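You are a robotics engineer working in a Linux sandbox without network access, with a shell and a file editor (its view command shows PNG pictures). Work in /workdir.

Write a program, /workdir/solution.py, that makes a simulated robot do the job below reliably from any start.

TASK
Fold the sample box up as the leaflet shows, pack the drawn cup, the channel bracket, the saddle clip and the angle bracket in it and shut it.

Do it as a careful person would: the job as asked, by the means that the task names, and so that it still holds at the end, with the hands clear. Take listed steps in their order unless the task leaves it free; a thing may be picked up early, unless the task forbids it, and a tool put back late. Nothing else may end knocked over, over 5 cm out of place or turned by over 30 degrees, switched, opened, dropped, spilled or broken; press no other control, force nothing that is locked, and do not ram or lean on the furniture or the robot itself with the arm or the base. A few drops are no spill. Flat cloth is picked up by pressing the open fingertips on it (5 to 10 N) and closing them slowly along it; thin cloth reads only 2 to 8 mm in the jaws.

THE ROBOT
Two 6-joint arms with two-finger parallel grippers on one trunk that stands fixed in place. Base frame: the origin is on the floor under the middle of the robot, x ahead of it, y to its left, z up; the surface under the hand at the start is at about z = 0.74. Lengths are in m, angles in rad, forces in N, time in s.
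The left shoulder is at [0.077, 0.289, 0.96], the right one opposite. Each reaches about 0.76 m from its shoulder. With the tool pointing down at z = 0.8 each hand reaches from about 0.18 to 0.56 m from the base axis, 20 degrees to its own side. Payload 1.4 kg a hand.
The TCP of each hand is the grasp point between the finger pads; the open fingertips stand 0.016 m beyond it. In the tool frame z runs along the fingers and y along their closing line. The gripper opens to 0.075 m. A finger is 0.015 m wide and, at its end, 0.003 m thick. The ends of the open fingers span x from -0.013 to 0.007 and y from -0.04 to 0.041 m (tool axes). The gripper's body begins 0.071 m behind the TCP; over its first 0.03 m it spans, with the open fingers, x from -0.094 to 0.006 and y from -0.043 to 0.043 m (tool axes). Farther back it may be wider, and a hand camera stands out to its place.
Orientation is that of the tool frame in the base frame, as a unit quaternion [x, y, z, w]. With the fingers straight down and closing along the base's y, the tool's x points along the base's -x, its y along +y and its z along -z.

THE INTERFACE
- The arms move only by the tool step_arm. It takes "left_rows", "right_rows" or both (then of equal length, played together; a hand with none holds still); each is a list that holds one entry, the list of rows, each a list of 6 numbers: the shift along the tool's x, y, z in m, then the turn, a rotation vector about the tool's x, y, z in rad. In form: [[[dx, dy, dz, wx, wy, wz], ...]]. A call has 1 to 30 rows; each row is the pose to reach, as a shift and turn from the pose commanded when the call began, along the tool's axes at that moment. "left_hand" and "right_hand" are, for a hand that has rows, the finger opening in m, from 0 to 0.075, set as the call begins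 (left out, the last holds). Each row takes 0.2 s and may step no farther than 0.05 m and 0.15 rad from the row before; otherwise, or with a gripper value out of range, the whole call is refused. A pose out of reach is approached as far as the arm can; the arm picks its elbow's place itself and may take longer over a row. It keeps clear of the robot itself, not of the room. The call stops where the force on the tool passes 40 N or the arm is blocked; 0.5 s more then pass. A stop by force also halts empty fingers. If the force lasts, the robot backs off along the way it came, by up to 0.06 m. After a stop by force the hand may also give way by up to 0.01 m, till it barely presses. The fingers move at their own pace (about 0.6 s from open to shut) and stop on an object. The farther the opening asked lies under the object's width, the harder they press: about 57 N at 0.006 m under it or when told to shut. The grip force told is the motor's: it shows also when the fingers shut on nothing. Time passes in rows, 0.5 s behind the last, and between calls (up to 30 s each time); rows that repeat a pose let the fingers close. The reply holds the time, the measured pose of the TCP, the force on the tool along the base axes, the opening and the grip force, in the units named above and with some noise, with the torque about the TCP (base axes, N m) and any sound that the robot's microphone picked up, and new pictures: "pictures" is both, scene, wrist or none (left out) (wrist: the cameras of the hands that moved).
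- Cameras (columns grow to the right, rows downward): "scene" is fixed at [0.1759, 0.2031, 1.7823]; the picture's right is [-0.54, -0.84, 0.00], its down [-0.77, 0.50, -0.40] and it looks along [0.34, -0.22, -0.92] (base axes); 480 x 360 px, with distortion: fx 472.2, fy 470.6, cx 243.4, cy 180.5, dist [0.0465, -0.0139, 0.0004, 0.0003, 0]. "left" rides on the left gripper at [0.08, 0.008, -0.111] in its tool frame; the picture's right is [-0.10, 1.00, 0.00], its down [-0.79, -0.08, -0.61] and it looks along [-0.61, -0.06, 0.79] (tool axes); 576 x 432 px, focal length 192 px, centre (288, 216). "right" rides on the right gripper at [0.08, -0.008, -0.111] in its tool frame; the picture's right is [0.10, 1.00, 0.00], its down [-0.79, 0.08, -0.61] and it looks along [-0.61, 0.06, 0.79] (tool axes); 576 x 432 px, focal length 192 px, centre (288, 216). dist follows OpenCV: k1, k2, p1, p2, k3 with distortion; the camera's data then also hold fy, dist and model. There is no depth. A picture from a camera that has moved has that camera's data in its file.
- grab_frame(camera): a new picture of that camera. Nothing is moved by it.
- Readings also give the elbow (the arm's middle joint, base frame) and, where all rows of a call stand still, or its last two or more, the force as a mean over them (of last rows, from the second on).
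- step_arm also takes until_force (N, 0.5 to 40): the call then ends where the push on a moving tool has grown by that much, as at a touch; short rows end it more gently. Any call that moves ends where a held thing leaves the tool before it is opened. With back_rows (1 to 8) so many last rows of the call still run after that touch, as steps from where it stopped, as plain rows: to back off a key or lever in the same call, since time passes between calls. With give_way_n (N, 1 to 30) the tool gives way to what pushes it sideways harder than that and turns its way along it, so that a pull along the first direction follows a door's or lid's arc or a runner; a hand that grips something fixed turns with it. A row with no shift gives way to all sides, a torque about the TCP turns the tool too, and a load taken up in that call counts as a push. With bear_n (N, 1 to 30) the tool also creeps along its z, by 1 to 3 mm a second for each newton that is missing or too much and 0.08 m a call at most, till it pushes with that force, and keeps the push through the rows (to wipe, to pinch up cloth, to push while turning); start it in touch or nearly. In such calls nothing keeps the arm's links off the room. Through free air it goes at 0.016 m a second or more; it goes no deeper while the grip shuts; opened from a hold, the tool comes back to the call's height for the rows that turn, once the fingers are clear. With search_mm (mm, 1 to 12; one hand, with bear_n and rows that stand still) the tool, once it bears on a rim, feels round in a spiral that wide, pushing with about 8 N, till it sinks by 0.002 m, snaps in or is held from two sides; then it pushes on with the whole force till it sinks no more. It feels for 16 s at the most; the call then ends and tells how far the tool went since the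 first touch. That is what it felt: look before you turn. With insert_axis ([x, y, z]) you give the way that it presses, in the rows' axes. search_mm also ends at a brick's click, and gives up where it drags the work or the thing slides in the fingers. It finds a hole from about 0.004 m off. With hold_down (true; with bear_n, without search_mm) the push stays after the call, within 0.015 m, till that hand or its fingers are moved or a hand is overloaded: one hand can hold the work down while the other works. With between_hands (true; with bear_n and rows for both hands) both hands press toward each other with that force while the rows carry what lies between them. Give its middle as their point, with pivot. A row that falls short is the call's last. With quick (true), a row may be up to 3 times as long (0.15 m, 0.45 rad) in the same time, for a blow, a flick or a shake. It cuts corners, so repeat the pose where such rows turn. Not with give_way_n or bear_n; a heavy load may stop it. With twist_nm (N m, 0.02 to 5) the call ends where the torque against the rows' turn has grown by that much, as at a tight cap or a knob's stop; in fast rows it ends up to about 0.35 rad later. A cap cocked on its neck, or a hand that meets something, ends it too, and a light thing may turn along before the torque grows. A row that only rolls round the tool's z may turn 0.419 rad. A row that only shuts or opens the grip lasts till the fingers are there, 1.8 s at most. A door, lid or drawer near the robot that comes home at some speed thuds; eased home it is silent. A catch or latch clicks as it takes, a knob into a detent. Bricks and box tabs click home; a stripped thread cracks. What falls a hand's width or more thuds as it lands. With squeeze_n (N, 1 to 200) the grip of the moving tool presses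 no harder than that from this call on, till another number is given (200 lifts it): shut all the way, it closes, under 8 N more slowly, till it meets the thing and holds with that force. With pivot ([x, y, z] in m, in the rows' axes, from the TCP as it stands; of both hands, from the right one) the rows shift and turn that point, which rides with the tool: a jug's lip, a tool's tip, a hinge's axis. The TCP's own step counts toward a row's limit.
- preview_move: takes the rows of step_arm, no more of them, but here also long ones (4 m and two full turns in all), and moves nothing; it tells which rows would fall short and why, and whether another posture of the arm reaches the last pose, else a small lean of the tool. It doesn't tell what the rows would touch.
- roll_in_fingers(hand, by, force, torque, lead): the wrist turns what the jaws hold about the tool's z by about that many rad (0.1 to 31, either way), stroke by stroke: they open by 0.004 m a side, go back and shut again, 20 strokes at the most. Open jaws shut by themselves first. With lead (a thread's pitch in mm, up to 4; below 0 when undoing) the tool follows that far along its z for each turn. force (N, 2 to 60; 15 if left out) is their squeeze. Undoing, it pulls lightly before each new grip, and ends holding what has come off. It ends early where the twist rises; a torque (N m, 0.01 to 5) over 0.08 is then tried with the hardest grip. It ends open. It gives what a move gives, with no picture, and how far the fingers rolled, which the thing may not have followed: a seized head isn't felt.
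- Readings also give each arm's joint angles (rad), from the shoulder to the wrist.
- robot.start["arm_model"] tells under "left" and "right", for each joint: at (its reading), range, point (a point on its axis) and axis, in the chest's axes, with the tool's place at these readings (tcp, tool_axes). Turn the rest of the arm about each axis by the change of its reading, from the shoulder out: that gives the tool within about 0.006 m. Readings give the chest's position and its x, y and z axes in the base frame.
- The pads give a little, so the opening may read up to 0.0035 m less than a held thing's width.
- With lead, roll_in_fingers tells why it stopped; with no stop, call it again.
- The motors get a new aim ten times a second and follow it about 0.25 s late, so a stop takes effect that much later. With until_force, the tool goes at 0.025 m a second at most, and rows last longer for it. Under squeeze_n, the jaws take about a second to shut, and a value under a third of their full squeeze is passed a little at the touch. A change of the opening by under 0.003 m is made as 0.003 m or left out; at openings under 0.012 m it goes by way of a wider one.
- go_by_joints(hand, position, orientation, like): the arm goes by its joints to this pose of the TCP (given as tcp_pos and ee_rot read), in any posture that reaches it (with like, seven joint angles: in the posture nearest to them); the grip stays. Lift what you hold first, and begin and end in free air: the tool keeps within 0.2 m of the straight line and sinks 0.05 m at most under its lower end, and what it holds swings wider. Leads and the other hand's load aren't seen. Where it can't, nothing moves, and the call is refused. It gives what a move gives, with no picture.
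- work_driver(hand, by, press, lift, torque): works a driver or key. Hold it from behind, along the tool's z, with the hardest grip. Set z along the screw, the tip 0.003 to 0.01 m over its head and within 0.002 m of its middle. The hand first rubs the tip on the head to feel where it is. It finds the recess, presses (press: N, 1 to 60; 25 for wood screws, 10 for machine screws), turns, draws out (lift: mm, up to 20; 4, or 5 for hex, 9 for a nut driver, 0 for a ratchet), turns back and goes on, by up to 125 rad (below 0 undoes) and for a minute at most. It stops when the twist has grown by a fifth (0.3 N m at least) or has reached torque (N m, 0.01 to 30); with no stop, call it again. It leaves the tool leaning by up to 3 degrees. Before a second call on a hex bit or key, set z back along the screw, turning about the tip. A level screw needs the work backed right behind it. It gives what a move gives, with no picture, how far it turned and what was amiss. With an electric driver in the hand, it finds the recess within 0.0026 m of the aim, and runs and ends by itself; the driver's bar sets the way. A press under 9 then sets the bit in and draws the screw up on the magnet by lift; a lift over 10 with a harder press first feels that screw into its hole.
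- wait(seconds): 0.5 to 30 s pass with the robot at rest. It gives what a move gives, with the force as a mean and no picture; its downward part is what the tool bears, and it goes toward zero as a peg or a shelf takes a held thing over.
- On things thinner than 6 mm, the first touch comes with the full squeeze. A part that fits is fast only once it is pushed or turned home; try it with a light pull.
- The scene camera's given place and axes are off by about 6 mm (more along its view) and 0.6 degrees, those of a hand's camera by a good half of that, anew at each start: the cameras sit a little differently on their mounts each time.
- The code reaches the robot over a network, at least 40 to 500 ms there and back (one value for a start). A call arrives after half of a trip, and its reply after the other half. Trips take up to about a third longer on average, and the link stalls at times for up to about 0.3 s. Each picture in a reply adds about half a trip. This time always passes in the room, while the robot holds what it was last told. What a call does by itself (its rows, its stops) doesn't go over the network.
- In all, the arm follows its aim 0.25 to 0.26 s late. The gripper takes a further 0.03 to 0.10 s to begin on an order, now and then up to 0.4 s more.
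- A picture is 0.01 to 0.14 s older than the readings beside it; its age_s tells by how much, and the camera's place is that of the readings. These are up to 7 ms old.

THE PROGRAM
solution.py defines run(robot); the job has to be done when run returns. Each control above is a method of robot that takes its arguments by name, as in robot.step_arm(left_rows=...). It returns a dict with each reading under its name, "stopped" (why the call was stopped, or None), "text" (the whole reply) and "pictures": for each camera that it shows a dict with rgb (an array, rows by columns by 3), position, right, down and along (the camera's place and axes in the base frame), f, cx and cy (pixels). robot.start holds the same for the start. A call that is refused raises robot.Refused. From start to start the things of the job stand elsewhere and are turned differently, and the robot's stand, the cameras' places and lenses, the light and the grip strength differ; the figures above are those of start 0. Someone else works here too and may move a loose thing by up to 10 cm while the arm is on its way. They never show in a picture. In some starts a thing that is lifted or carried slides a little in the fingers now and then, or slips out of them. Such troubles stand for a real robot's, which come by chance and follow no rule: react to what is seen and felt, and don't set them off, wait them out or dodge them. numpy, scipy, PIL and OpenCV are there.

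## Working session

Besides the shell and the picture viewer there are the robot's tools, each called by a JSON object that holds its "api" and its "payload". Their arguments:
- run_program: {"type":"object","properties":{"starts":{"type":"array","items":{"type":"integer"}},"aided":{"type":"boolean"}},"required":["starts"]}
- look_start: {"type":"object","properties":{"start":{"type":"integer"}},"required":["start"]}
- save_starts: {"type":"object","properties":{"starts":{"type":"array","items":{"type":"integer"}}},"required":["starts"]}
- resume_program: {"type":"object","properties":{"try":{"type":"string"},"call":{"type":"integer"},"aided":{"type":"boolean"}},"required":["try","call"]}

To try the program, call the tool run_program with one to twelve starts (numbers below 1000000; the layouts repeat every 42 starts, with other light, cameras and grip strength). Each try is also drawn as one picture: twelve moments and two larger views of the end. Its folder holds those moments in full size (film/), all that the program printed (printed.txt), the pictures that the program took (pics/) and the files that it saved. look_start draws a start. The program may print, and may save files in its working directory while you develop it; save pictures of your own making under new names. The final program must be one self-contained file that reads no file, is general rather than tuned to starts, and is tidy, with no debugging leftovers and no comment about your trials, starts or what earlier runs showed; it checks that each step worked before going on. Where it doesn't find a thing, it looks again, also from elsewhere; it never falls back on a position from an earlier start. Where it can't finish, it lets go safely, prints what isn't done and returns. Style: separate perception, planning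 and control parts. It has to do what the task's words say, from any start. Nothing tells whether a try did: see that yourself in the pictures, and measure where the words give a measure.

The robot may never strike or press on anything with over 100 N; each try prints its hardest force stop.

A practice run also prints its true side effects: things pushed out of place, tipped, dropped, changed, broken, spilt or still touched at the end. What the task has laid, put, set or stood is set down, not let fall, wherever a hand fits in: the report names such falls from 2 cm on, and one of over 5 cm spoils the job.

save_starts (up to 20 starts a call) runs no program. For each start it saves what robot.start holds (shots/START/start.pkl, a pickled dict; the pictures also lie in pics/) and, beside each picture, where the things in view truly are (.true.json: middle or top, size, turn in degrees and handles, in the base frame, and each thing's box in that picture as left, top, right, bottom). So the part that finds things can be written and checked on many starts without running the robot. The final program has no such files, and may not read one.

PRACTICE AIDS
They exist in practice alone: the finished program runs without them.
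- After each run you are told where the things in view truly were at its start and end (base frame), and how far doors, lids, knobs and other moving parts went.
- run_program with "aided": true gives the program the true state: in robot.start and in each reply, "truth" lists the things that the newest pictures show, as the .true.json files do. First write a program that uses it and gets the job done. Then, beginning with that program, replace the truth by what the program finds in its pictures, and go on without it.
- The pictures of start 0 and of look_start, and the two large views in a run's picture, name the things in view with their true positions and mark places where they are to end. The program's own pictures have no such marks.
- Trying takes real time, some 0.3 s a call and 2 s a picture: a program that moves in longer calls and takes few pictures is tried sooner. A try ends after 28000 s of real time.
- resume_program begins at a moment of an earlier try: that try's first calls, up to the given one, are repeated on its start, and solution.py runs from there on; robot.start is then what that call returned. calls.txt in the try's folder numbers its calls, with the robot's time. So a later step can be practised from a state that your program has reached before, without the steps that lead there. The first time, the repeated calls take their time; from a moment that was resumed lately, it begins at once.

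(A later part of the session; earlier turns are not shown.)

```bash
cd /workdir; wc -l src/*.py dev/layer.py; cat mk.sh; cat src/s0_head.py src/s1_arm.py
```

```text
    67 src/s0_head.py
   116 src/s1_arm.py
   157 src/s2_box.py
    73 src/s2b_parts.py
   123 src/s3_view.py
   172 src/s4_boxfit.py
   149 src/s5_partfind.py
    37 src/s6_eyes.py
   199 src/s7_control.py
   256 src/s8_plan.py
   429 src/s9a_moves.py
   523 src/s9b_job.py
   143 dev/layer.py
  2444 total
# mk.sh [stop_step|-] [run step]  : builds the development solution.py, optionally resuming RUN at STEP
cd /workdir; cat src/s*.py dev/layer.py > solution.py
if [ -n "$1" ] && [ "$1" != "-" ]; then echo "STOP_AT = $1" >> solution.py; fi
if [ -n "$2" ]; then python3 - $2 $3 <<'P'
import sys,glob,pickle,zlib,base64
d=sorted(glob.glob(f'/workdir/runs/{sys.argv[1]}*'),key=len)[0]; D=pickle.load(open(d+'/log.pkl','rb'))[1]; k=int(sys.argv[2])
if k<20: n,st=D['states'][k]
else: n=k; k,st=D['moments'][n]
open('/workdir/solution.py','a').write('RESUME = %r\n'%base64.b64encode(zlib.compress(pickle.dumps((k,n,st),2))).decode()); print('resume',d.split('/')[-1],'call',n)
P
fi
python3 -c "exec(open('/workdir/solution.py').read())"
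"""Folds the sample box, packs the four sheet-metal parts in it and shuts it.

Models      the arm, the hand, the box and the parts as plain geometry
Perception  finds table, box and parts in the pictures, and calibrates the arms on the flat blank
Control     moves the soft arms to poses and pushes with set forces
Planning    chooses places, grips and paths
Job         the steps, each of which looks, acts and checks

Lengths are in m and angles in rad, except that places on the box are in mm and its folds in degrees.
"""
import itertools
import re
from functools import cached_property

import cv2
import numpy as np
from scipy.spatial.transform import Rotation

TABLE = 0.74
UP = np.array([0.0, 0.0, 1.0])
rad = np.radians


class Trouble(Exception):
    """A step did not come out as it should."""


def unit(v):
    return np.asarray(v, float) / np.linalg.norm(v)


def rotation(vector):
    return cv2.Rodrigues(np.asarray(vector, float))[0]


def turn_between(R0, R1):
    """Rotation vector, in the axes of R0, that leads to R1."""
    return Rotation.from_matrix(R0.T @ R1).as_rotvec()


def rx(a):
    return rotation((a, 0, 0))


def ry(a):
    return rotation((0, a, 0))


def rz(a):
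    return rotation((0, 0, a))


def frame(z, x):
    """Tool axes with the fingers along z and the camera's side as near to x as can be."""
    z = unit(z)
    x = unit(np.asarray(x, float) - z * np.dot(x, z))
    return np.column_stack([x, np.cross(z, x), z])


def heading(a):
    return np.array([np.cos(a), np.sin(a), 0.0])


def wrap(a, period=2 * np.pi):
    return (a + period / 2) % period - period / 2


# ======================================================================================== models: arm and hand

SIDE = {'left': 1, 'right': -1}
JOINT_LOW = np.array([-2.583, -1.536, 0.035, -1.536, 0.035, -2.059])
JOINT_HIGH = np.array([3.019, 2.059, 3.054, 1.536, 3.107, 2.059])
UPPER_ARM = 0.264
FOREARM = np.array([0.245, 0.0, 0.06])
WRIST = 0.074
HAND = np.array([0.044, 0.0, 0.1663])
TIP = np.array([0.0, 0.0, 0.016])
DOWN = frame((0, 0, -1), (-1, 0, 0))
FULL_GAP = 0.075


def shoulder(hand):
    return np.array([0.06, 0.3 * SIDE[hand], 0.96])


def from_shoulder(places):
    """How far places lie out from the nearer shoulder."""
    return np.hypot(places[..., 0] - shoulder('left')[0], abs(places[..., 1]) - shoulder('left')[1])


def ball_row(a, b, count, radius):
    return [(*p, radius) for p in np.linspace(a, b, count)]


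PALM_BALLS = np.array(ball_row((-0.044, 0, -0.182), (-0.044, 0, -0.11), 4, 0.032)
                      + [(x, y, -0.09, 0.018) for x in (-0.08, -0.056, -0.032, -0.008) for y in (-0.03, 0, 0.03)])
CAMERA_BALLS = np.array(ball_row((-0.005, 0, -0.138), (0.065, 0, -0.135), 5, 0.01) + [(0.09, 0, -0.133, 0.024)])
CAMERA_WAY = np.array([-0.61, 0, 0.79])
FINGER_BALLS = np.array([(-2, 1.5, -2, 2.5), (3, 1.5, -2, 2.5), (2, 2, -10, 4), (-7, 2, -10, 4), (0, 3, -20, 6), (-13, 3, -20, 6),
                         (-2, 6, -35, 8), (-15, 6, -35, 8), (-26, 4, -35, 7), (-4, 9, -52, 11), (-23, 9, -52, 11), (-42, 7, -52, 9),
                         (-7, 14, -71, 15), (-32, 14, -71, 15), (-57, 12, -71, 13), (-80, 10, -76, 12)]) / 1000


def hand_balls(tips, R, gap):
    """Spheres (x, y, z, radius) that cover a gripper whose fingertips are at tips; those of its camera come last."""
    finger = FINGER_BALLS + (0, gap / 2, 0, 0)
    balls = np.vstack([finger, finger * (1, -1, 1, 1), PALM_BALLS, CAMERA_BALLS])
    return np.c_[tips + balls[:, :3] @ R.T, balls[:, 3]]


def balls_apart(a, b):
    return (np.linalg.norm(a[:, None, :3] - b[None, :, :3], axis=2) - a[:, None, 3] - b[None, :, 3]).min()


SHELF_MIDDLE, SHELF_HALF = np.array([0.03, 0, 0.868]), np.array([0.13, 0.48, 0.025])


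def trunk_gap(balls):
    """Room between the spheres and the shelf that carries the arms."""
    return (np.linalg.norm(np.maximum(abs(balls[:, :3] - SHELF_MIDDLE) - SHELF_HALF, 0), axis=1) - balls[:, 3]).min()


def behind_shelf(eye, rays, margin=0.012):
    """Which rays from the eye meet the shelf."""
    low, high = ((SHELF_MIDDLE + sign * (SHELF_HALF + margin) - eye) / (rays + 1e-12) for sign in (-1, 1))
    return np.minimum(low, high).max(-1).clip(0) < np.maximum(low, high).min(-1)


class Posture:
    """An arm at given joint angles: the TCP's pose p, R and each joint's pivot and axis."""

    def __init__(self, hand, q):
        s = SIDE[hand]
        turned = rz(-s * q[0])
        upper = turned @ ry(q[1])
        self.fore = upper @ ry(q[2] - np.pi / 2)
        self.wrist = self.fore @ ry(q[3] - np.pi / 2)
        leant = self.wrist @ rx(s * (q[4] - np.pi / 2))
        first = shoulder(hand) + 0.02 * turned[:, 0]
        elbow = first + UPPER_ARM * upper[:, 2]
        wrist = elbow + self.fore @ FOREARM
        cross = wrist - WRIST * self.wrist[:, 2]
        self.R = leant @ rz(s * q[5]) @ DOWN
        self.p = cross + self.R @ HAND
        self.pivots = np.array([shoulder(hand), first, elbow, wrist, cross, cross])
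        self.axes = np.array([-s * UP, *[turned[:, 1]] * 3, s * self.wrist[:, 0], s * leant[:, 2]])

    def jacobian(self, place):
        """How a place that rides on the tool shifts, and the tool turns, with each joint."""
        return np.vstack([np.cross(self.axes, place - self.pivots).T, self.axes.T])

    def weight_torque(self):
        torque = np.zeros(6)
        for mass, place, joints in ((1.225, self.pivots[2], 2), (0.725, self.pivots[3], 3), (0.635, self.pivots[4], 4),
                                    (0.7, self.p + self.R @ (-0.04, 0, -0.09), 6)):
            torque[:joints] -= 9.81 * mass * self.jacobian(place)[2, :joints]
        return torque

    def balls(self, gap):
        """Spheres that cover the arm from the elbow on."""
        _, _, elbow, wrist, cross, _ = self.pivots
        links = (ball_row(elbow + self.fore @ (0.02, 0, 0.06), wrist, 7, 0.04)
                 + ball_row(wrist - 0.012 * self.axes[3], wrist + 0.012 * self.axes[3], 2, 0.04)
                 + ball_row(wrist + self.wrist @ (0.045, 0, -0.03), cross + 0.062 * self.wrist[:, 0], 3, 0.036))
        return np.vstack([links, hand_balls(self.p + self.R @ TIP, self.R, gap)])


def joints_for(hand, p, R):
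    """Joint angles for a pose of the TCP, and the slack (rad) that is left to the nearest limit: below 0 if out of reach."""
    s = SIDE[hand]
    cross = p - R @ HAND - shoulder(hand)
    yaw = np.arctan2(cross[1], cross[0])
    M = rz(-yaw) @ R @ DOWN.T
    lean, pitch, roll = np.arcsin(np.clip(-M[1, 2], -1, 1)), np.arctan2(M[0, 2], M[2, 2]), np.arctan2(M[1, 0], M[1, 1])
    out, up = np.hypot(*cross[:2]) - 0.02 + WRIST * np.sin(pitch), cross[2] + WRIST * np.cos(pitch)
    span, fore = np.hypot(out, up), np.linalg.norm(FOREARM)
    bend = np.arccos(np.clip((span ** 2 - UPPER_ARM ** 2 - fore ** 2) / (2 * UPPER_ARM * fore), -1, 1))
    q1 = np.arctan2(out, up) - np.arctan2(fore * np.sin(bend), UPPER_ARM + fore * np.cos(bend))
    q2 = bend + np.arctan2(FOREARM[2], FOREARM[0])
    q = np.array([-s * yaw, q1, q2, pitch + np.pi - q1 - q2, s * lean + np.pi / 2, s * roll])
    return q, min((q - JOINT_LOW).min(), (JOINT_HIGH - q).min(), 10 * (UPPER_ARM + fore - span))
```

```bash
cd /workdir; cat src/s7_control.py src/s8_plan.py
```

```text
# ======================================================================================== control

JOINT_LAG = np.array([0.004, 0.013, 0.010, 0.009, 0.008, 0.007])
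JOINT_STIFFNESS = np.array([80.0, 80, 80, 10, 10, 10])
COMMAND_LOW, COMMAND_HIGH = np.maximum(JOINT_LOW + 0.01, (-9, -9, 0.38, -9, -9, -9)), JOINT_HIGH - 0.01
MOST_LEAD = 0.12
NO_FORCE = np.zeros(3)


class Stopped(Trouble):
    """The robot ended a move before its last row."""


class Rig:
    """Both arms and the newest readings."""

    def __init__(self, robot, calibration):
        self.robot, self.calibration, self.reading = robot, calibration, robot.start
        self.arms, self.clicks = {hand: Arm(self, hand) for hand in SIDE}, 0

    def call(self, control, **arguments):
        reply = getattr(self.robot, control)(**arguments)
        self.clicks += str(reply.get('heard')).count('click')
        self.reading = {**self.reading, **reply}
        for hand, arm in self.arms.items():
            arm.adrift |= hand + ' hand out of reach' in reply['text']
        return self.reading

    def wait(self, seconds):
        self.call('wait', seconds=seconds)

    def steady(self):
        """Waits until the arms have stopped swinging."""
        for _ in range(5):
            before = [arm.read_pose()[0] for arm in self.arms.values()]
            self.wait(0.5)
            if np.linalg.norm([arm.read_pose()[0] for arm in self.arms.values()] - np.array(before)) < 0.0012:
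                return

    def move(self, ways, step=0.035, turn=0.11, gaps=None, hold=0, **options):
        """Moves arms together through their waypoints, {arm: [(place, axes) or (place, axes, force), ...]}."""
        paths = {arm: arm.path(way, step, turn) for arm, way in ways.items()}
        length = max(map(len, paths.values())) + hold
        aims = [{arm: arm.aim(*path[min(i, len(path) - 1)]) for arm, path in paths.items()} for i in range(length)]
        options.update({arm.hand + '_hand': float(gap) for arm, gap in (gaps or {}).items()})
        while aims:
            aims = self.play(within_row_limits(aims), options)
            options = {}

    def play(self, aims, options):
        """Commands the first of the poses, [{arm: (place, axes)}, ...], in one call. Gives those that are left."""
        rows, kept = aims[:20], {arm: arm.command for arm in self.arms.values()}
        for arm in rows[0]:
            (p0, R0), arm.command = arm.command, rows[-1][arm]
            options[arm.hand + '_rows'] = [[np.r_[(p - p0) @ R0, turn_between(R0, R)].tolist() for p, R in (row[arm] for row in rows)]]
        reply = self.call('step_arm', **options)
        if not reply['stopped']:
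            return aims[20:]
        row = re.search(r'stopped in row (\d+).*left the tool', reply['text'])
        if row and not any(arm.loaded for arm in kept):
            # Card that slides out of the fingers is no reason to stop, but the stop has made both arms slack.
            for arm in kept:
                arm.command, arm.adrift = arm.read_pose(), True
            return [{**kept, **aim} for aim in aims[int(row[1]) - 1:]]
        for arm in kept:
            arm.take_reading()
        raise Stopped(reply['stopped'])


def within_row_limits(aims):
    """Puts poses in between wherever one lies too far from the one before."""
    rows = [{arm: arm.command for arm in aims[0]}]
    for aim in aims:
        last = rows[-1]
        strides = {arm: (p - last[arm][0], turn_between(last[arm][1], R)) for arm, (p, R) in aim.items()}
        count = 1 + int(max(max(np.linalg.norm(shift) / 0.048, np.linalg.norm(spin) / 0.14) for shift, spin in strides.values()))
        rows += [{arm: (last[arm][0] + shift * k / count, last[arm][1] @ rotation(spin * k / count)) for arm, (shift, spin) in strides.items()}
                 for k in range(1, count + 1)]
    return rows[1:]


class Arm:
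    """One soft arm. Its goal is the place of a chosen point of the hand, the tool's axes and the force to push with there.

    The commands lead the goal by the joints' friction and, up to a limit, by what the joints give under that force.
    """

    def __init__(self, rig, hand):
        self.rig, self.hand, self.point = rig, hand, TIP
        self.wobble = np.zeros(6)
        self.take_reading()

    def read_pose(self):
        reading = self.rig.reading
        return np.array(reading[self.hand + '_tcp_pos']), Rotation.from_quat(reading[self.hand + '_ee_rot']).as_matrix()

    def take_reading(self):
        self.command, self.loaded = self.read_pose(), False
        self.drift, self.trim, self.adrift = np.zeros(6), np.zeros(6), True
        self.goal, self.q_goal = (*self.pose(), NO_FORCE), self.joints

    @property
    def other(self):
        return next(arm for arm in self.rig.arms.values() if arm is not self)

    @property
    def joints(self):
        return np.delete(self.rig.reading[self.hand + '_joint angles'], 2)

    @property
    def opening(self):
        return self.rig.reading[self.hand + '_finger_gap']

    @property
    def grip(self):
        return self.rig.reading[self.hand + '_grasp_force']

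    def joint_error(self, q):
        return self.rig.calibration.joint_error(self.hand, q, self.drift) + self.wobble

    def posture(self):
        return Posture(self.hand, self.joints + self.joint_error(self.joints))

    def pose(self):
        posture = self.posture()
        return posture.p + posture.R @ self.point, posture.R

    def balls(self):
        return self.posture().balls(self.opening)

    def slack(self, p, R):
        """How far (rad) the joints stay from their limits with the chosen point at p."""
        q, slack = joints_for(self.hand, p - R @ self.point, R)
        q = q - self.joint_error(q)
        return min(slack, (q - COMMAND_LOW).min(), (COMMAND_HIGH - q).min())

    def use_point(self, point):
        p, R, force = self.goal
        self.goal, self.point = (p + R @ (point - self.point), R, force), np.asarray(point, float)

    def path(self, way, step, turn):
        path = [self.goal]
        for p, R, *push in way:
            (p0, R0, force0), force = path[-1], np.asarray(push[0], float) if push else NO_FORCE
            spin = turn_between(R0, R)
            count = 1 + int(0.999 * max(np.linalg.norm(p - p0) / step, np.linalg.norm(spin) / turn, np.linalg.norm(force - force0) / 3))
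            path += [(p0 + (p - p0) * k, R0 @ rotation(spin * k), force0 + (force - force0) * k) for k in np.arange(1, count + 1) / count]
        return path[1:]

    def aim(self, p, R, force):
        """Takes this as the goal and gives the pose to command for it."""
        q = joints_for(self.hand, p - R @ self.point, R)[0]
        posture = Posture(self.hand, q)
        give = posture.jacobian(p)[:3].T @ force / JOINT_STIFFNESS
        give *= MOST_LEAD / max(MOST_LEAD, np.linalg.norm(posture.jacobian(posture.p)[:3] @ give))
        self.drift = np.clip(self.drift + (q - self.joint_error(q) - self.q_goal) / 0.003, -1, 1)
        q = np.clip(q - self.joint_error(q), COMMAND_LOW, COMMAND_HIGH)
        self.goal, self.q_goal = (p, R, force), q
        command = Posture(self.hand, np.clip(q + JOINT_LAG * self.drift + self.trim + give, COMMAND_LOW, COMMAND_HIGH))
        return command.p, command.R

    def move(self, *way, gap=None, **options):
        self.rig.move({self: way or [self.goal]}, gaps=None if gap is None else {self: gap}, **options)

    def rise(self, height, **options):
        """Stops pushing, then goes straight up."""
        p, R, _ = self.goal
        self.move((p, R), (p + UP * height, R), **options)

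    def settle(self):
        """In free air: works off what friction has left of the way to the goal."""
        for _ in range(3):
            if np.linalg.norm(self.pose()[0] - self.goal[0]) < 0.0012:
                break
            miss = self.q_goal - self.joints
            clear = abs(miss) > 0.0012
            self.trim = self.trim + np.where(clear & (miss * self.drift > 0) & (abs(self.drift) > 0.9), miss, 0)
            self.drift = np.where(clear, np.sign(miss), self.drift)
            self.move()
        self.trim = self.trim * 0.5

    def lack(self, *ways):
        """The further force along each of these ways that would bring the chosen point to its goal."""
        place, ways = self.pose()[0], np.array(ways)
        jacobian = ways @ self.posture().jacobian(place)[:3]
        return np.linalg.solve(jacobian / JOINT_STIFFNESS @ jacobian.T, ways @ (self.goal[0] - place))

    def anchor(self):
        """In free air: after rows that fell short, commands a pose outright, so that the next rows start from a known one."""
        p, R = self.command
        self.trim = np.zeros(6)
        if self.adrift:
            try:
                self.rig.call('go_by_joints', hand=self.hand, position=p.tolist(), orientation=Rotation.from_matrix(R).as_quat().tolist())
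                self.adrift = False
            except self.rig.robot.Refused:
                pass


# ======================================================================================== planning: paths

class Room:
    """All that is known to stand on the table."""

    def __init__(self):
        self.table, self.box, self.parts = None, None, {}

    def move_box(self, box):
        """Takes the box's new state; what it holds goes with it."""
        self.parts.update({name: part.moved(self.box, box) for name, part in self.parts.items() if self.box.holds(part)})
        self.box = box

    def on_floor(self, place):
        """The place on the table, or on the card where that lies flat."""
        depth = self.box.first_hit(np.r_[place[:2], TABLE + 0.008], -UP[None])[0][0]
        return np.r_[place[:2], TABLE + CARD * (depth < 1)]

    def gap_to(self, balls, without=None, floor=0.0):
        """The room round spheres, with the table taken higher by floor. The fingertips' small ones may touch it."""
        bottom = balls[:, 2] - balls[:, 3] - TABLE
        if self.table is None:
            return bottom.min() - PART_HEIGHT
        low = balls[bottom < max(0.26, bottom.min() + 0.01)]
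        others = np.vstack([self.table.tall] + [part.balls() for name, part in self.parts.items() if name != without])
        return min(bottom[balls[:, 3] > 0.0085].min() - floor, self.box.gap_to(low), balls_apart(low, others))


def rest_pose(hand):
    return np.array([0.3, 0.42 * SIDE[hand], TABLE + 0.17]), frame((0.25, 0, -1), (-1, 0, 0))


RESTING = {hand: Posture(hand, joints_for(hand, *rest_pose(hand))[0]).balls(FULL_GAP) for hand in SIDE}


def survey_poses(hand, box):
    """Poses from which a hand's camera sees the blank, spread so that they tell the joints' errors apart."""
    middle, mirrored = np.clip(box.at(0, 70, 0), (0.33, -0.04, TABLE), (0.42, 0.04, TABLE)), np.array([1, SIDE[hand], 1])
    for shift, z, x in (((0.0, 0.12, 0.14), (0, 0, -1), (-1, 0, 0)),
                        ((0.0, 0.24, 0.13), (0, 0, -1), (-0.2, 1, 0)),
                        ((-0.02, 0.16, 0.08), (0.1, -0.7, -1), (0, 1, 0)),
                        ((0.04, 0.1, 0.09), (0, -1.1, -1), (-1, 0, 0)),
                        ((-0.04, 0.11, 0.07), (-0.25, 0, -1), (-1, 0, 0)),
                        ((-0.04, -0.02, 0.1), (0.1, 0, -1), (-1, -1.2, 0)),
                        ((-0.03, 0.13, 0.1), (0.2, 0.45, -1), (-1, 0, 0)),
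                        ((-0.06, 0.06, 0.13), (0.45, -0.2, -1), (-1, 0, 0)),
                        ((0.03, 0.2, 0.22), (0.35, -0.1, -1), (-1, 0.6, 0))):
        yield middle + shift * mirrored, frame(z * mirrored, x * mirrored)


def viewpoints(hand, place):
    """Poses from which a hand's camera sees a place on the table past the shelf, each from another side."""
    out, poses = (place - shoulder(hand)) * (1, 1, 0), {}
    usual = (-max(0.03, np.linalg.norm(out) - 0.46) * unit(out), 0.3)
    for (shift, tilt), turn in itertools.product((usual, ((0.04, 0, 0), 0), ((0.1, 0, 0), -0.3), ((0.14, 0, 0), -0.4)), (0, 0.9, -0.9)):
        p, R = np.r_[(place + shift)[:2], TABLE + 0.09], frame(tilt * unit(out) - UP, -rz(turn) @ out)
        q, slack = joints_for(hand, p - R @ TIP, R)
        eye = p + R @ CAMERA_BALLS[-1, :3]
        in_sight = unit(place - eye) @ R @ CAMERA_WAY > 0.72 and not behind_shelf(eye, place - eye, 0.025)
        if in_sight and slack > 0.02 and trunk_gap(Posture(hand, q).balls(FULL_GAP)) > 0.01:
            poses.setdefault(turn, (p, R))
    return list(poses.values())


def clearance(arm, p, R, room, gap, load=None, without=None, floor=0.0):
    """The room that is left round an arm in a pose, beyond what the other arm and the trunk need. load: spheres in the tool's axes.

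    When a part is to be handled (without), the other arm is taken to be at rest by then.
    """
    posture = Posture(arm.hand, np.clip(joints_for(arm.hand, p - R @ arm.point, R)[0], COMMAND_LOW, COMMAND_HIGH))
    balls = posture.balls(gap)
    if load is not None:
        balls = np.vstack([balls, np.c_[posture.p + load[:, :3] @ posture.R.T, load[:, 3]]])
    other = RESTING[arm.other.hand] if without else arm.other.balls()
    return min(room.gap_to(balls, without, floor), balls_apart(balls, other) - 0.015, trunk_gap(balls) - 0.005)


def route(arm, p, R, room, gap, load=None):
    """Waypoints that go over to p while the joints turn evenly, no higher than what is in the way demands."""
    p0, R0, _ = arm.goal
    q0, q1 = (joints_for(arm.hand, place - axes @ arm.point, axes)[0] for place, axes in ((p0, R0), (p, R)))
    shares = np.linspace(0, 1, 2 + int(max(np.linalg.norm(p - p0) / 0.03, abs(q1 - q0).max() / 0.09)))
    turning = [R0] + [Posture(arm.hand, q0 + (q1 - q0) * share).R for share in shares[1:-1]] + [R]
    places, heights = p0 + (p - p0) * shares[:, None], []
    for place, axes in zip(places, turning):
        merits = {}
        for height in np.arange(max(place[2], TABLE + 0.036), max(place[2] + 0.01, TABLE + 0.27), 0.012):
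            merits[height] = clearance(arm, np.r_[place[:2], height], axes, room, gap, load, floor=PART_HEIGHT) - 0.02 * (height - place[2])
            if merits[height] > 0.014 - 0.02 * (height - place[2]):
                break
        heights.append(max(merits, key=merits.get))
    raised = np.where(np.array(heights) > places[:, 2], heights, 0)
    raised = np.maximum(raised, np.maximum(np.r_[raised[1:], 0], np.r_[0, raised[:-1]]))
    raised = np.minimum(np.maximum.accumulate(raised), np.maximum.accumulate(raised[::-1])[::-1])
    places[:, 2] = np.maximum(places[:, 2], raised)
    return [*zip(places, turning), (p, R)]


# ======================================================================================== planning: places for the box

# For each stage: the best x and y of the base's middle, the least x, the table needed before that middle, and how y gives way with x.
STATIONS = {'far side': (0.385, -0.05, 0.32, 0.079, -1.0), 'walls': (0.385, -0.05, 0.355, 0.079, -1.0), 'back ears': (0.385, -0.05, 0.355, 0.05, 2.5),
            'lid': (0.39, -0.15, 0.345, 0.084, 0.3), 'shut': (0.385, -0.02, 0.35, 0.055, 0.0)}
# The cut edge of the panel that a stage begins on the robot's side, and how far it may overhang the table.
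NEAR_EDGES = {'walls': ((-137.6, -55), 0.07), 'lid': ((-125, 249), 0.052)}


def station(box, table, work):
    """Where the box should stand for a stage of the work: in both arms' reach, off the leaflet, with table under what they press on."""
    x, y, least, support, slant = STATIONS[work]
    goal = box.changed((x, y * box.mirror), 0.0)
    while goal.gap_to(table.tall) < 0.03 and goal.middle[0] > least:
        goal = goal.changed(goal.middle - (0.005, 0, 0))
    goal = goal.changed(goal.middle + max(0, support - table.inset(goal.middle)) * np.array([1, slant * box.mirror, 0]))
    return goal.changed(goal.middle + (snag(goal, table, work, 0.005), 0, 0))


def snag(box, table, work, margin=0.0):
    """How far along x the box must shift before its near panel can be hooked.

    The finger that presses needs table under it, and the one that hooks must not catch the table's edge instead.
    """
    if work not in NEAR_EDGES:
        return 0.0
    edge, overhang = NEAR_EDGES[work]
    inset = table.inset(box.at(*edge, 0))
    back, ahead = -0.004 - margin - inset, 0.021 + margin - inset
    return min(back, ahead, key=abs) if back < 0 < ahead else max(0.0, margin - overhang - inset)


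def swept_area(box, goals):
    """Points of the table that the card covers on its way to these places, one after the other."""
    points = []
    for goal in goals:
        points += [box.towards(goal, share).faces()[::3] for share in np.linspace(0, 1, 6)]
        box = goal
    return np.vstack(points)[:, :2]


def plan_drag(front_arm, lid_arm, room, goal):
    """A stroke of two hands pressed on the flat blank, which follows them only in part.

    Gives {arm: (start, end, axes)} and the box as it should lie afterwards.
    """
    box, follows, strokes = room.box, 0.65, {}
    share = min(1, 0.07 / max(np.linalg.norm(goal.at(0, y, 0) - box.at(0, y, 0)) for y in (-160, 240)))
    after = box.towards(goal, share)
    for arm, ys in ((front_arm, (-158, -110, -55)), (lid_arm, (245, 205, 165))):
        options = []
        for x, y, tilt, turn in itertools.product((0, -45, 45), ys, (0, -0.25, 0.25, 0.5, 0.8), (0, -0.7, 0.7)):
            before, way = box.at(x, y, 3), (after.at(x, y, 3) - box.at(x, y, 3)) / follows
            ends = [before + way * (k - (1 - follows) / 2) for k in (0, 1)]
            out = unit((before - shoulder(arm.hand)) * (1, 1, 0))
            R = frame(tilt * out - UP, -rz(turn) @ out)
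            merit = (min(0.25, *(arm.slack(p + height * UP, R) for p in ends for height in (0, 0.05))) - 0.1 * abs(tilt) - 0.03 * abs(turn)
                     + 10 * min(room.table.inset(np.array(ends)).min() - 0.03, 0) - 0.001 * abs(y - ys[0]) - 0.0005 * abs(x))
            options.append((merit, (*ends, R)))
        options = sorted(options, key=lambda option: -option[0])[:20]
        strokes[arm] = max(options, key=lambda option: option[0] + 20 * min(0, *(
            clearance(arm, p + 0.012 * UP, option[1][2], room, 0) - 0.008 for p in option[1][:2])))[1]
    return strokes, after


# ======================================================================================== planning: grips on the parts

class Grip:
    """A hand's hold on a part, which may fall short of the best point. Closing jaws turn the part by twist; part tells how it stands then."""

    def __init__(self, arm, part, point, angle, width, tilt, short, twist):
        self.arm, self.width = arm, width
        self.part = Part(part.name, part.to_room(point) - rz(part.yaw + twist) @ point, part.yaw + twist)
        out = heading(angle + np.pi / 2)
        self.place = point + out * (0.006 * np.tan(tilt) - short) + UP * np.interp(abs(tilt), rad([0, 49, 53]), (0.0045, 0.0085, 0.012))
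        self.axes = frame(out * np.tan(tilt) - UP, -out)
        self.gap = min(FULL_GAP, width + 0.024 + 0.045 * abs(twist))
        self.effort = 0.25 * abs(tilt) + 0.5 * abs(twist) + 20 * short

    def pose(self, part, height=0.0):
        return part.to_room(self.place) + height * UP, rz(part.yaw) @ self.axes

    def load(self):
        """The part as spheres in the tool's axes."""
        p, R = self.pose(self.part)
        return np.c_[(self.part.balls()[:, :3] - p) @ R + TIP, self.part.balls()[:, 3]]


def grips_on(part, arms, room):
    """The grips that an arm reaches without touching anything else, the easiest first."""
    grips = []
    for arm, (rank, (point, angle, width)) in itertools.product(arms, enumerate(part.shape.grips)):
        round_part = part.shape.period < 1
        reaches = [(tilt, 0) for tilt in rad([0, -14, 12, 24, 33, 40, 45, 49])] + [(tilt, 0.006 if round_part else 0.015) for tilt in rad([49, 53])]
        for flip, (tilt, short), twist in itertools.product((0, np.pi), reaches, rad([0] if round_part else [0, -15, 15, -30, 30])):
            grip = Grip(arm, part, point, angle + flip, width, tilt, short, twist)
            p, R = grip.pose(grip.part)
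            slack = min(arm.slack(p, R), arm.slack(p + 0.025 * UP, R))
            grip.effort += (0.06 * rank * (not round_part) - min(slack, 0.25) + 0.02 * np.linalg.norm(turn_between(arm.goal[1], R))
                            + 0.3 * np.linalg.norm(p - shoulder(arm.hand)))
            if slack > 0.02:
                grips.append(grip)
    for least in (0.009, 0.002, -0.005):
        for grip in sorted(grips, key=lambda grip: grip.effort)[:120]:
            if clearance(grip.arm, *grip.pose(grip.part), room, grip.gap, without=part.name) > least:
                yield grip


def best_place(grip, room, places):
    """Of some places, [(middle, bonus), ...], the one at which the grip sets the part down best, with the part turned to suit."""
    arm, best = grip.arm, (-np.inf, None)
    for (middle, bonus), turn in itertools.product(places, rad(np.arange(-180, 180, 15))):
        part = Part(grip.part.name, middle, grip.part.yaw + turn)
        p, R = grip.pose(part)
        slack = min(arm.slack(p, R), arm.slack(p + 0.07 * UP, R) + 0.1)
        merit = bonus + min(slack, 0.25) - 0.02 * abs(turn) + 0.3
        if slack > 0.04 and merit > best[0]:
            room_left = clearance(arm, p, R, room, grip.width + 0.012, grip.load(), without=part.name)
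            merit += 20 * min(room_left - 0.015, 0)
            if room_left > -0.005 and merit > best[0]:
                best = (merit, part)
    return best[1]


def plan_carry(part, arms, room, places_for):
    """A grip on the part and the part as that grip can set it down, or None. places_for gives the places that an arm may choose from."""
    for grip in itertools.islice(grips_on(part, arms, room), 12):
        target = best_place(grip, room, places_for(grip.arm))
        if target:
            return grip, target


def parking_places(arm, part, room, area):
    """Bare places within easy reach, beside the area that the box needs; the near and roomy ones first."""
    others = np.array([other.middle for other in room.parts.values() if other.name != part.name] + [2 * UP])
    places = []
    for x, y in itertools.product(np.arange(0.26, 0.52, 0.02), np.arange(0.24, 0.56, 0.02)):
        place = np.array([x, y * SIDE[arm.hand], TABLE])
        spare = (room.table.inset(place) - 0.04, np.linalg.norm(area - place[:2], axis=1).min() - 0.06,
                 np.linalg.norm(others - place, axis=1).min() - 0.065, 0.45 - np.linalg.norm((place - shoulder(arm.hand))[:2]))
        if min(spare) > 0:
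            places.append((place, 3 * np.minimum(spare, (0.05, 0.03, 0.035, 0.03)).sum() - 0.4 * np.linalg.norm(place - part.middle)))
    return sorted(places, key=lambda entry: -entry[1])[:10]


def packing_places(arm, part, room):
    """The box's free quarters, kept clear of where the wings and the flap come down; far ones on the arm's own side first."""
    box = room.box
    others = np.array([other.middle for other in room.parts.values() if other.name != part.name] + [2 * UP])
    places = [(box.at(x, y, 3), 0.002 * x + 0.004 * y * box.mirror * SIDE[arm.hand]) for x in (36, -36) for y in (-24, 35)]
    return [(place, bonus) for place, bonus in places if np.linalg.norm(others - place, axis=1).min() > 0.042]


def well_packed(box, part):
    x, y, _ = box.local(part.to_room(part.shape.corners)).T
    return abs(x).max() < 73 and -62 < y.min() and y.max() < 72
```

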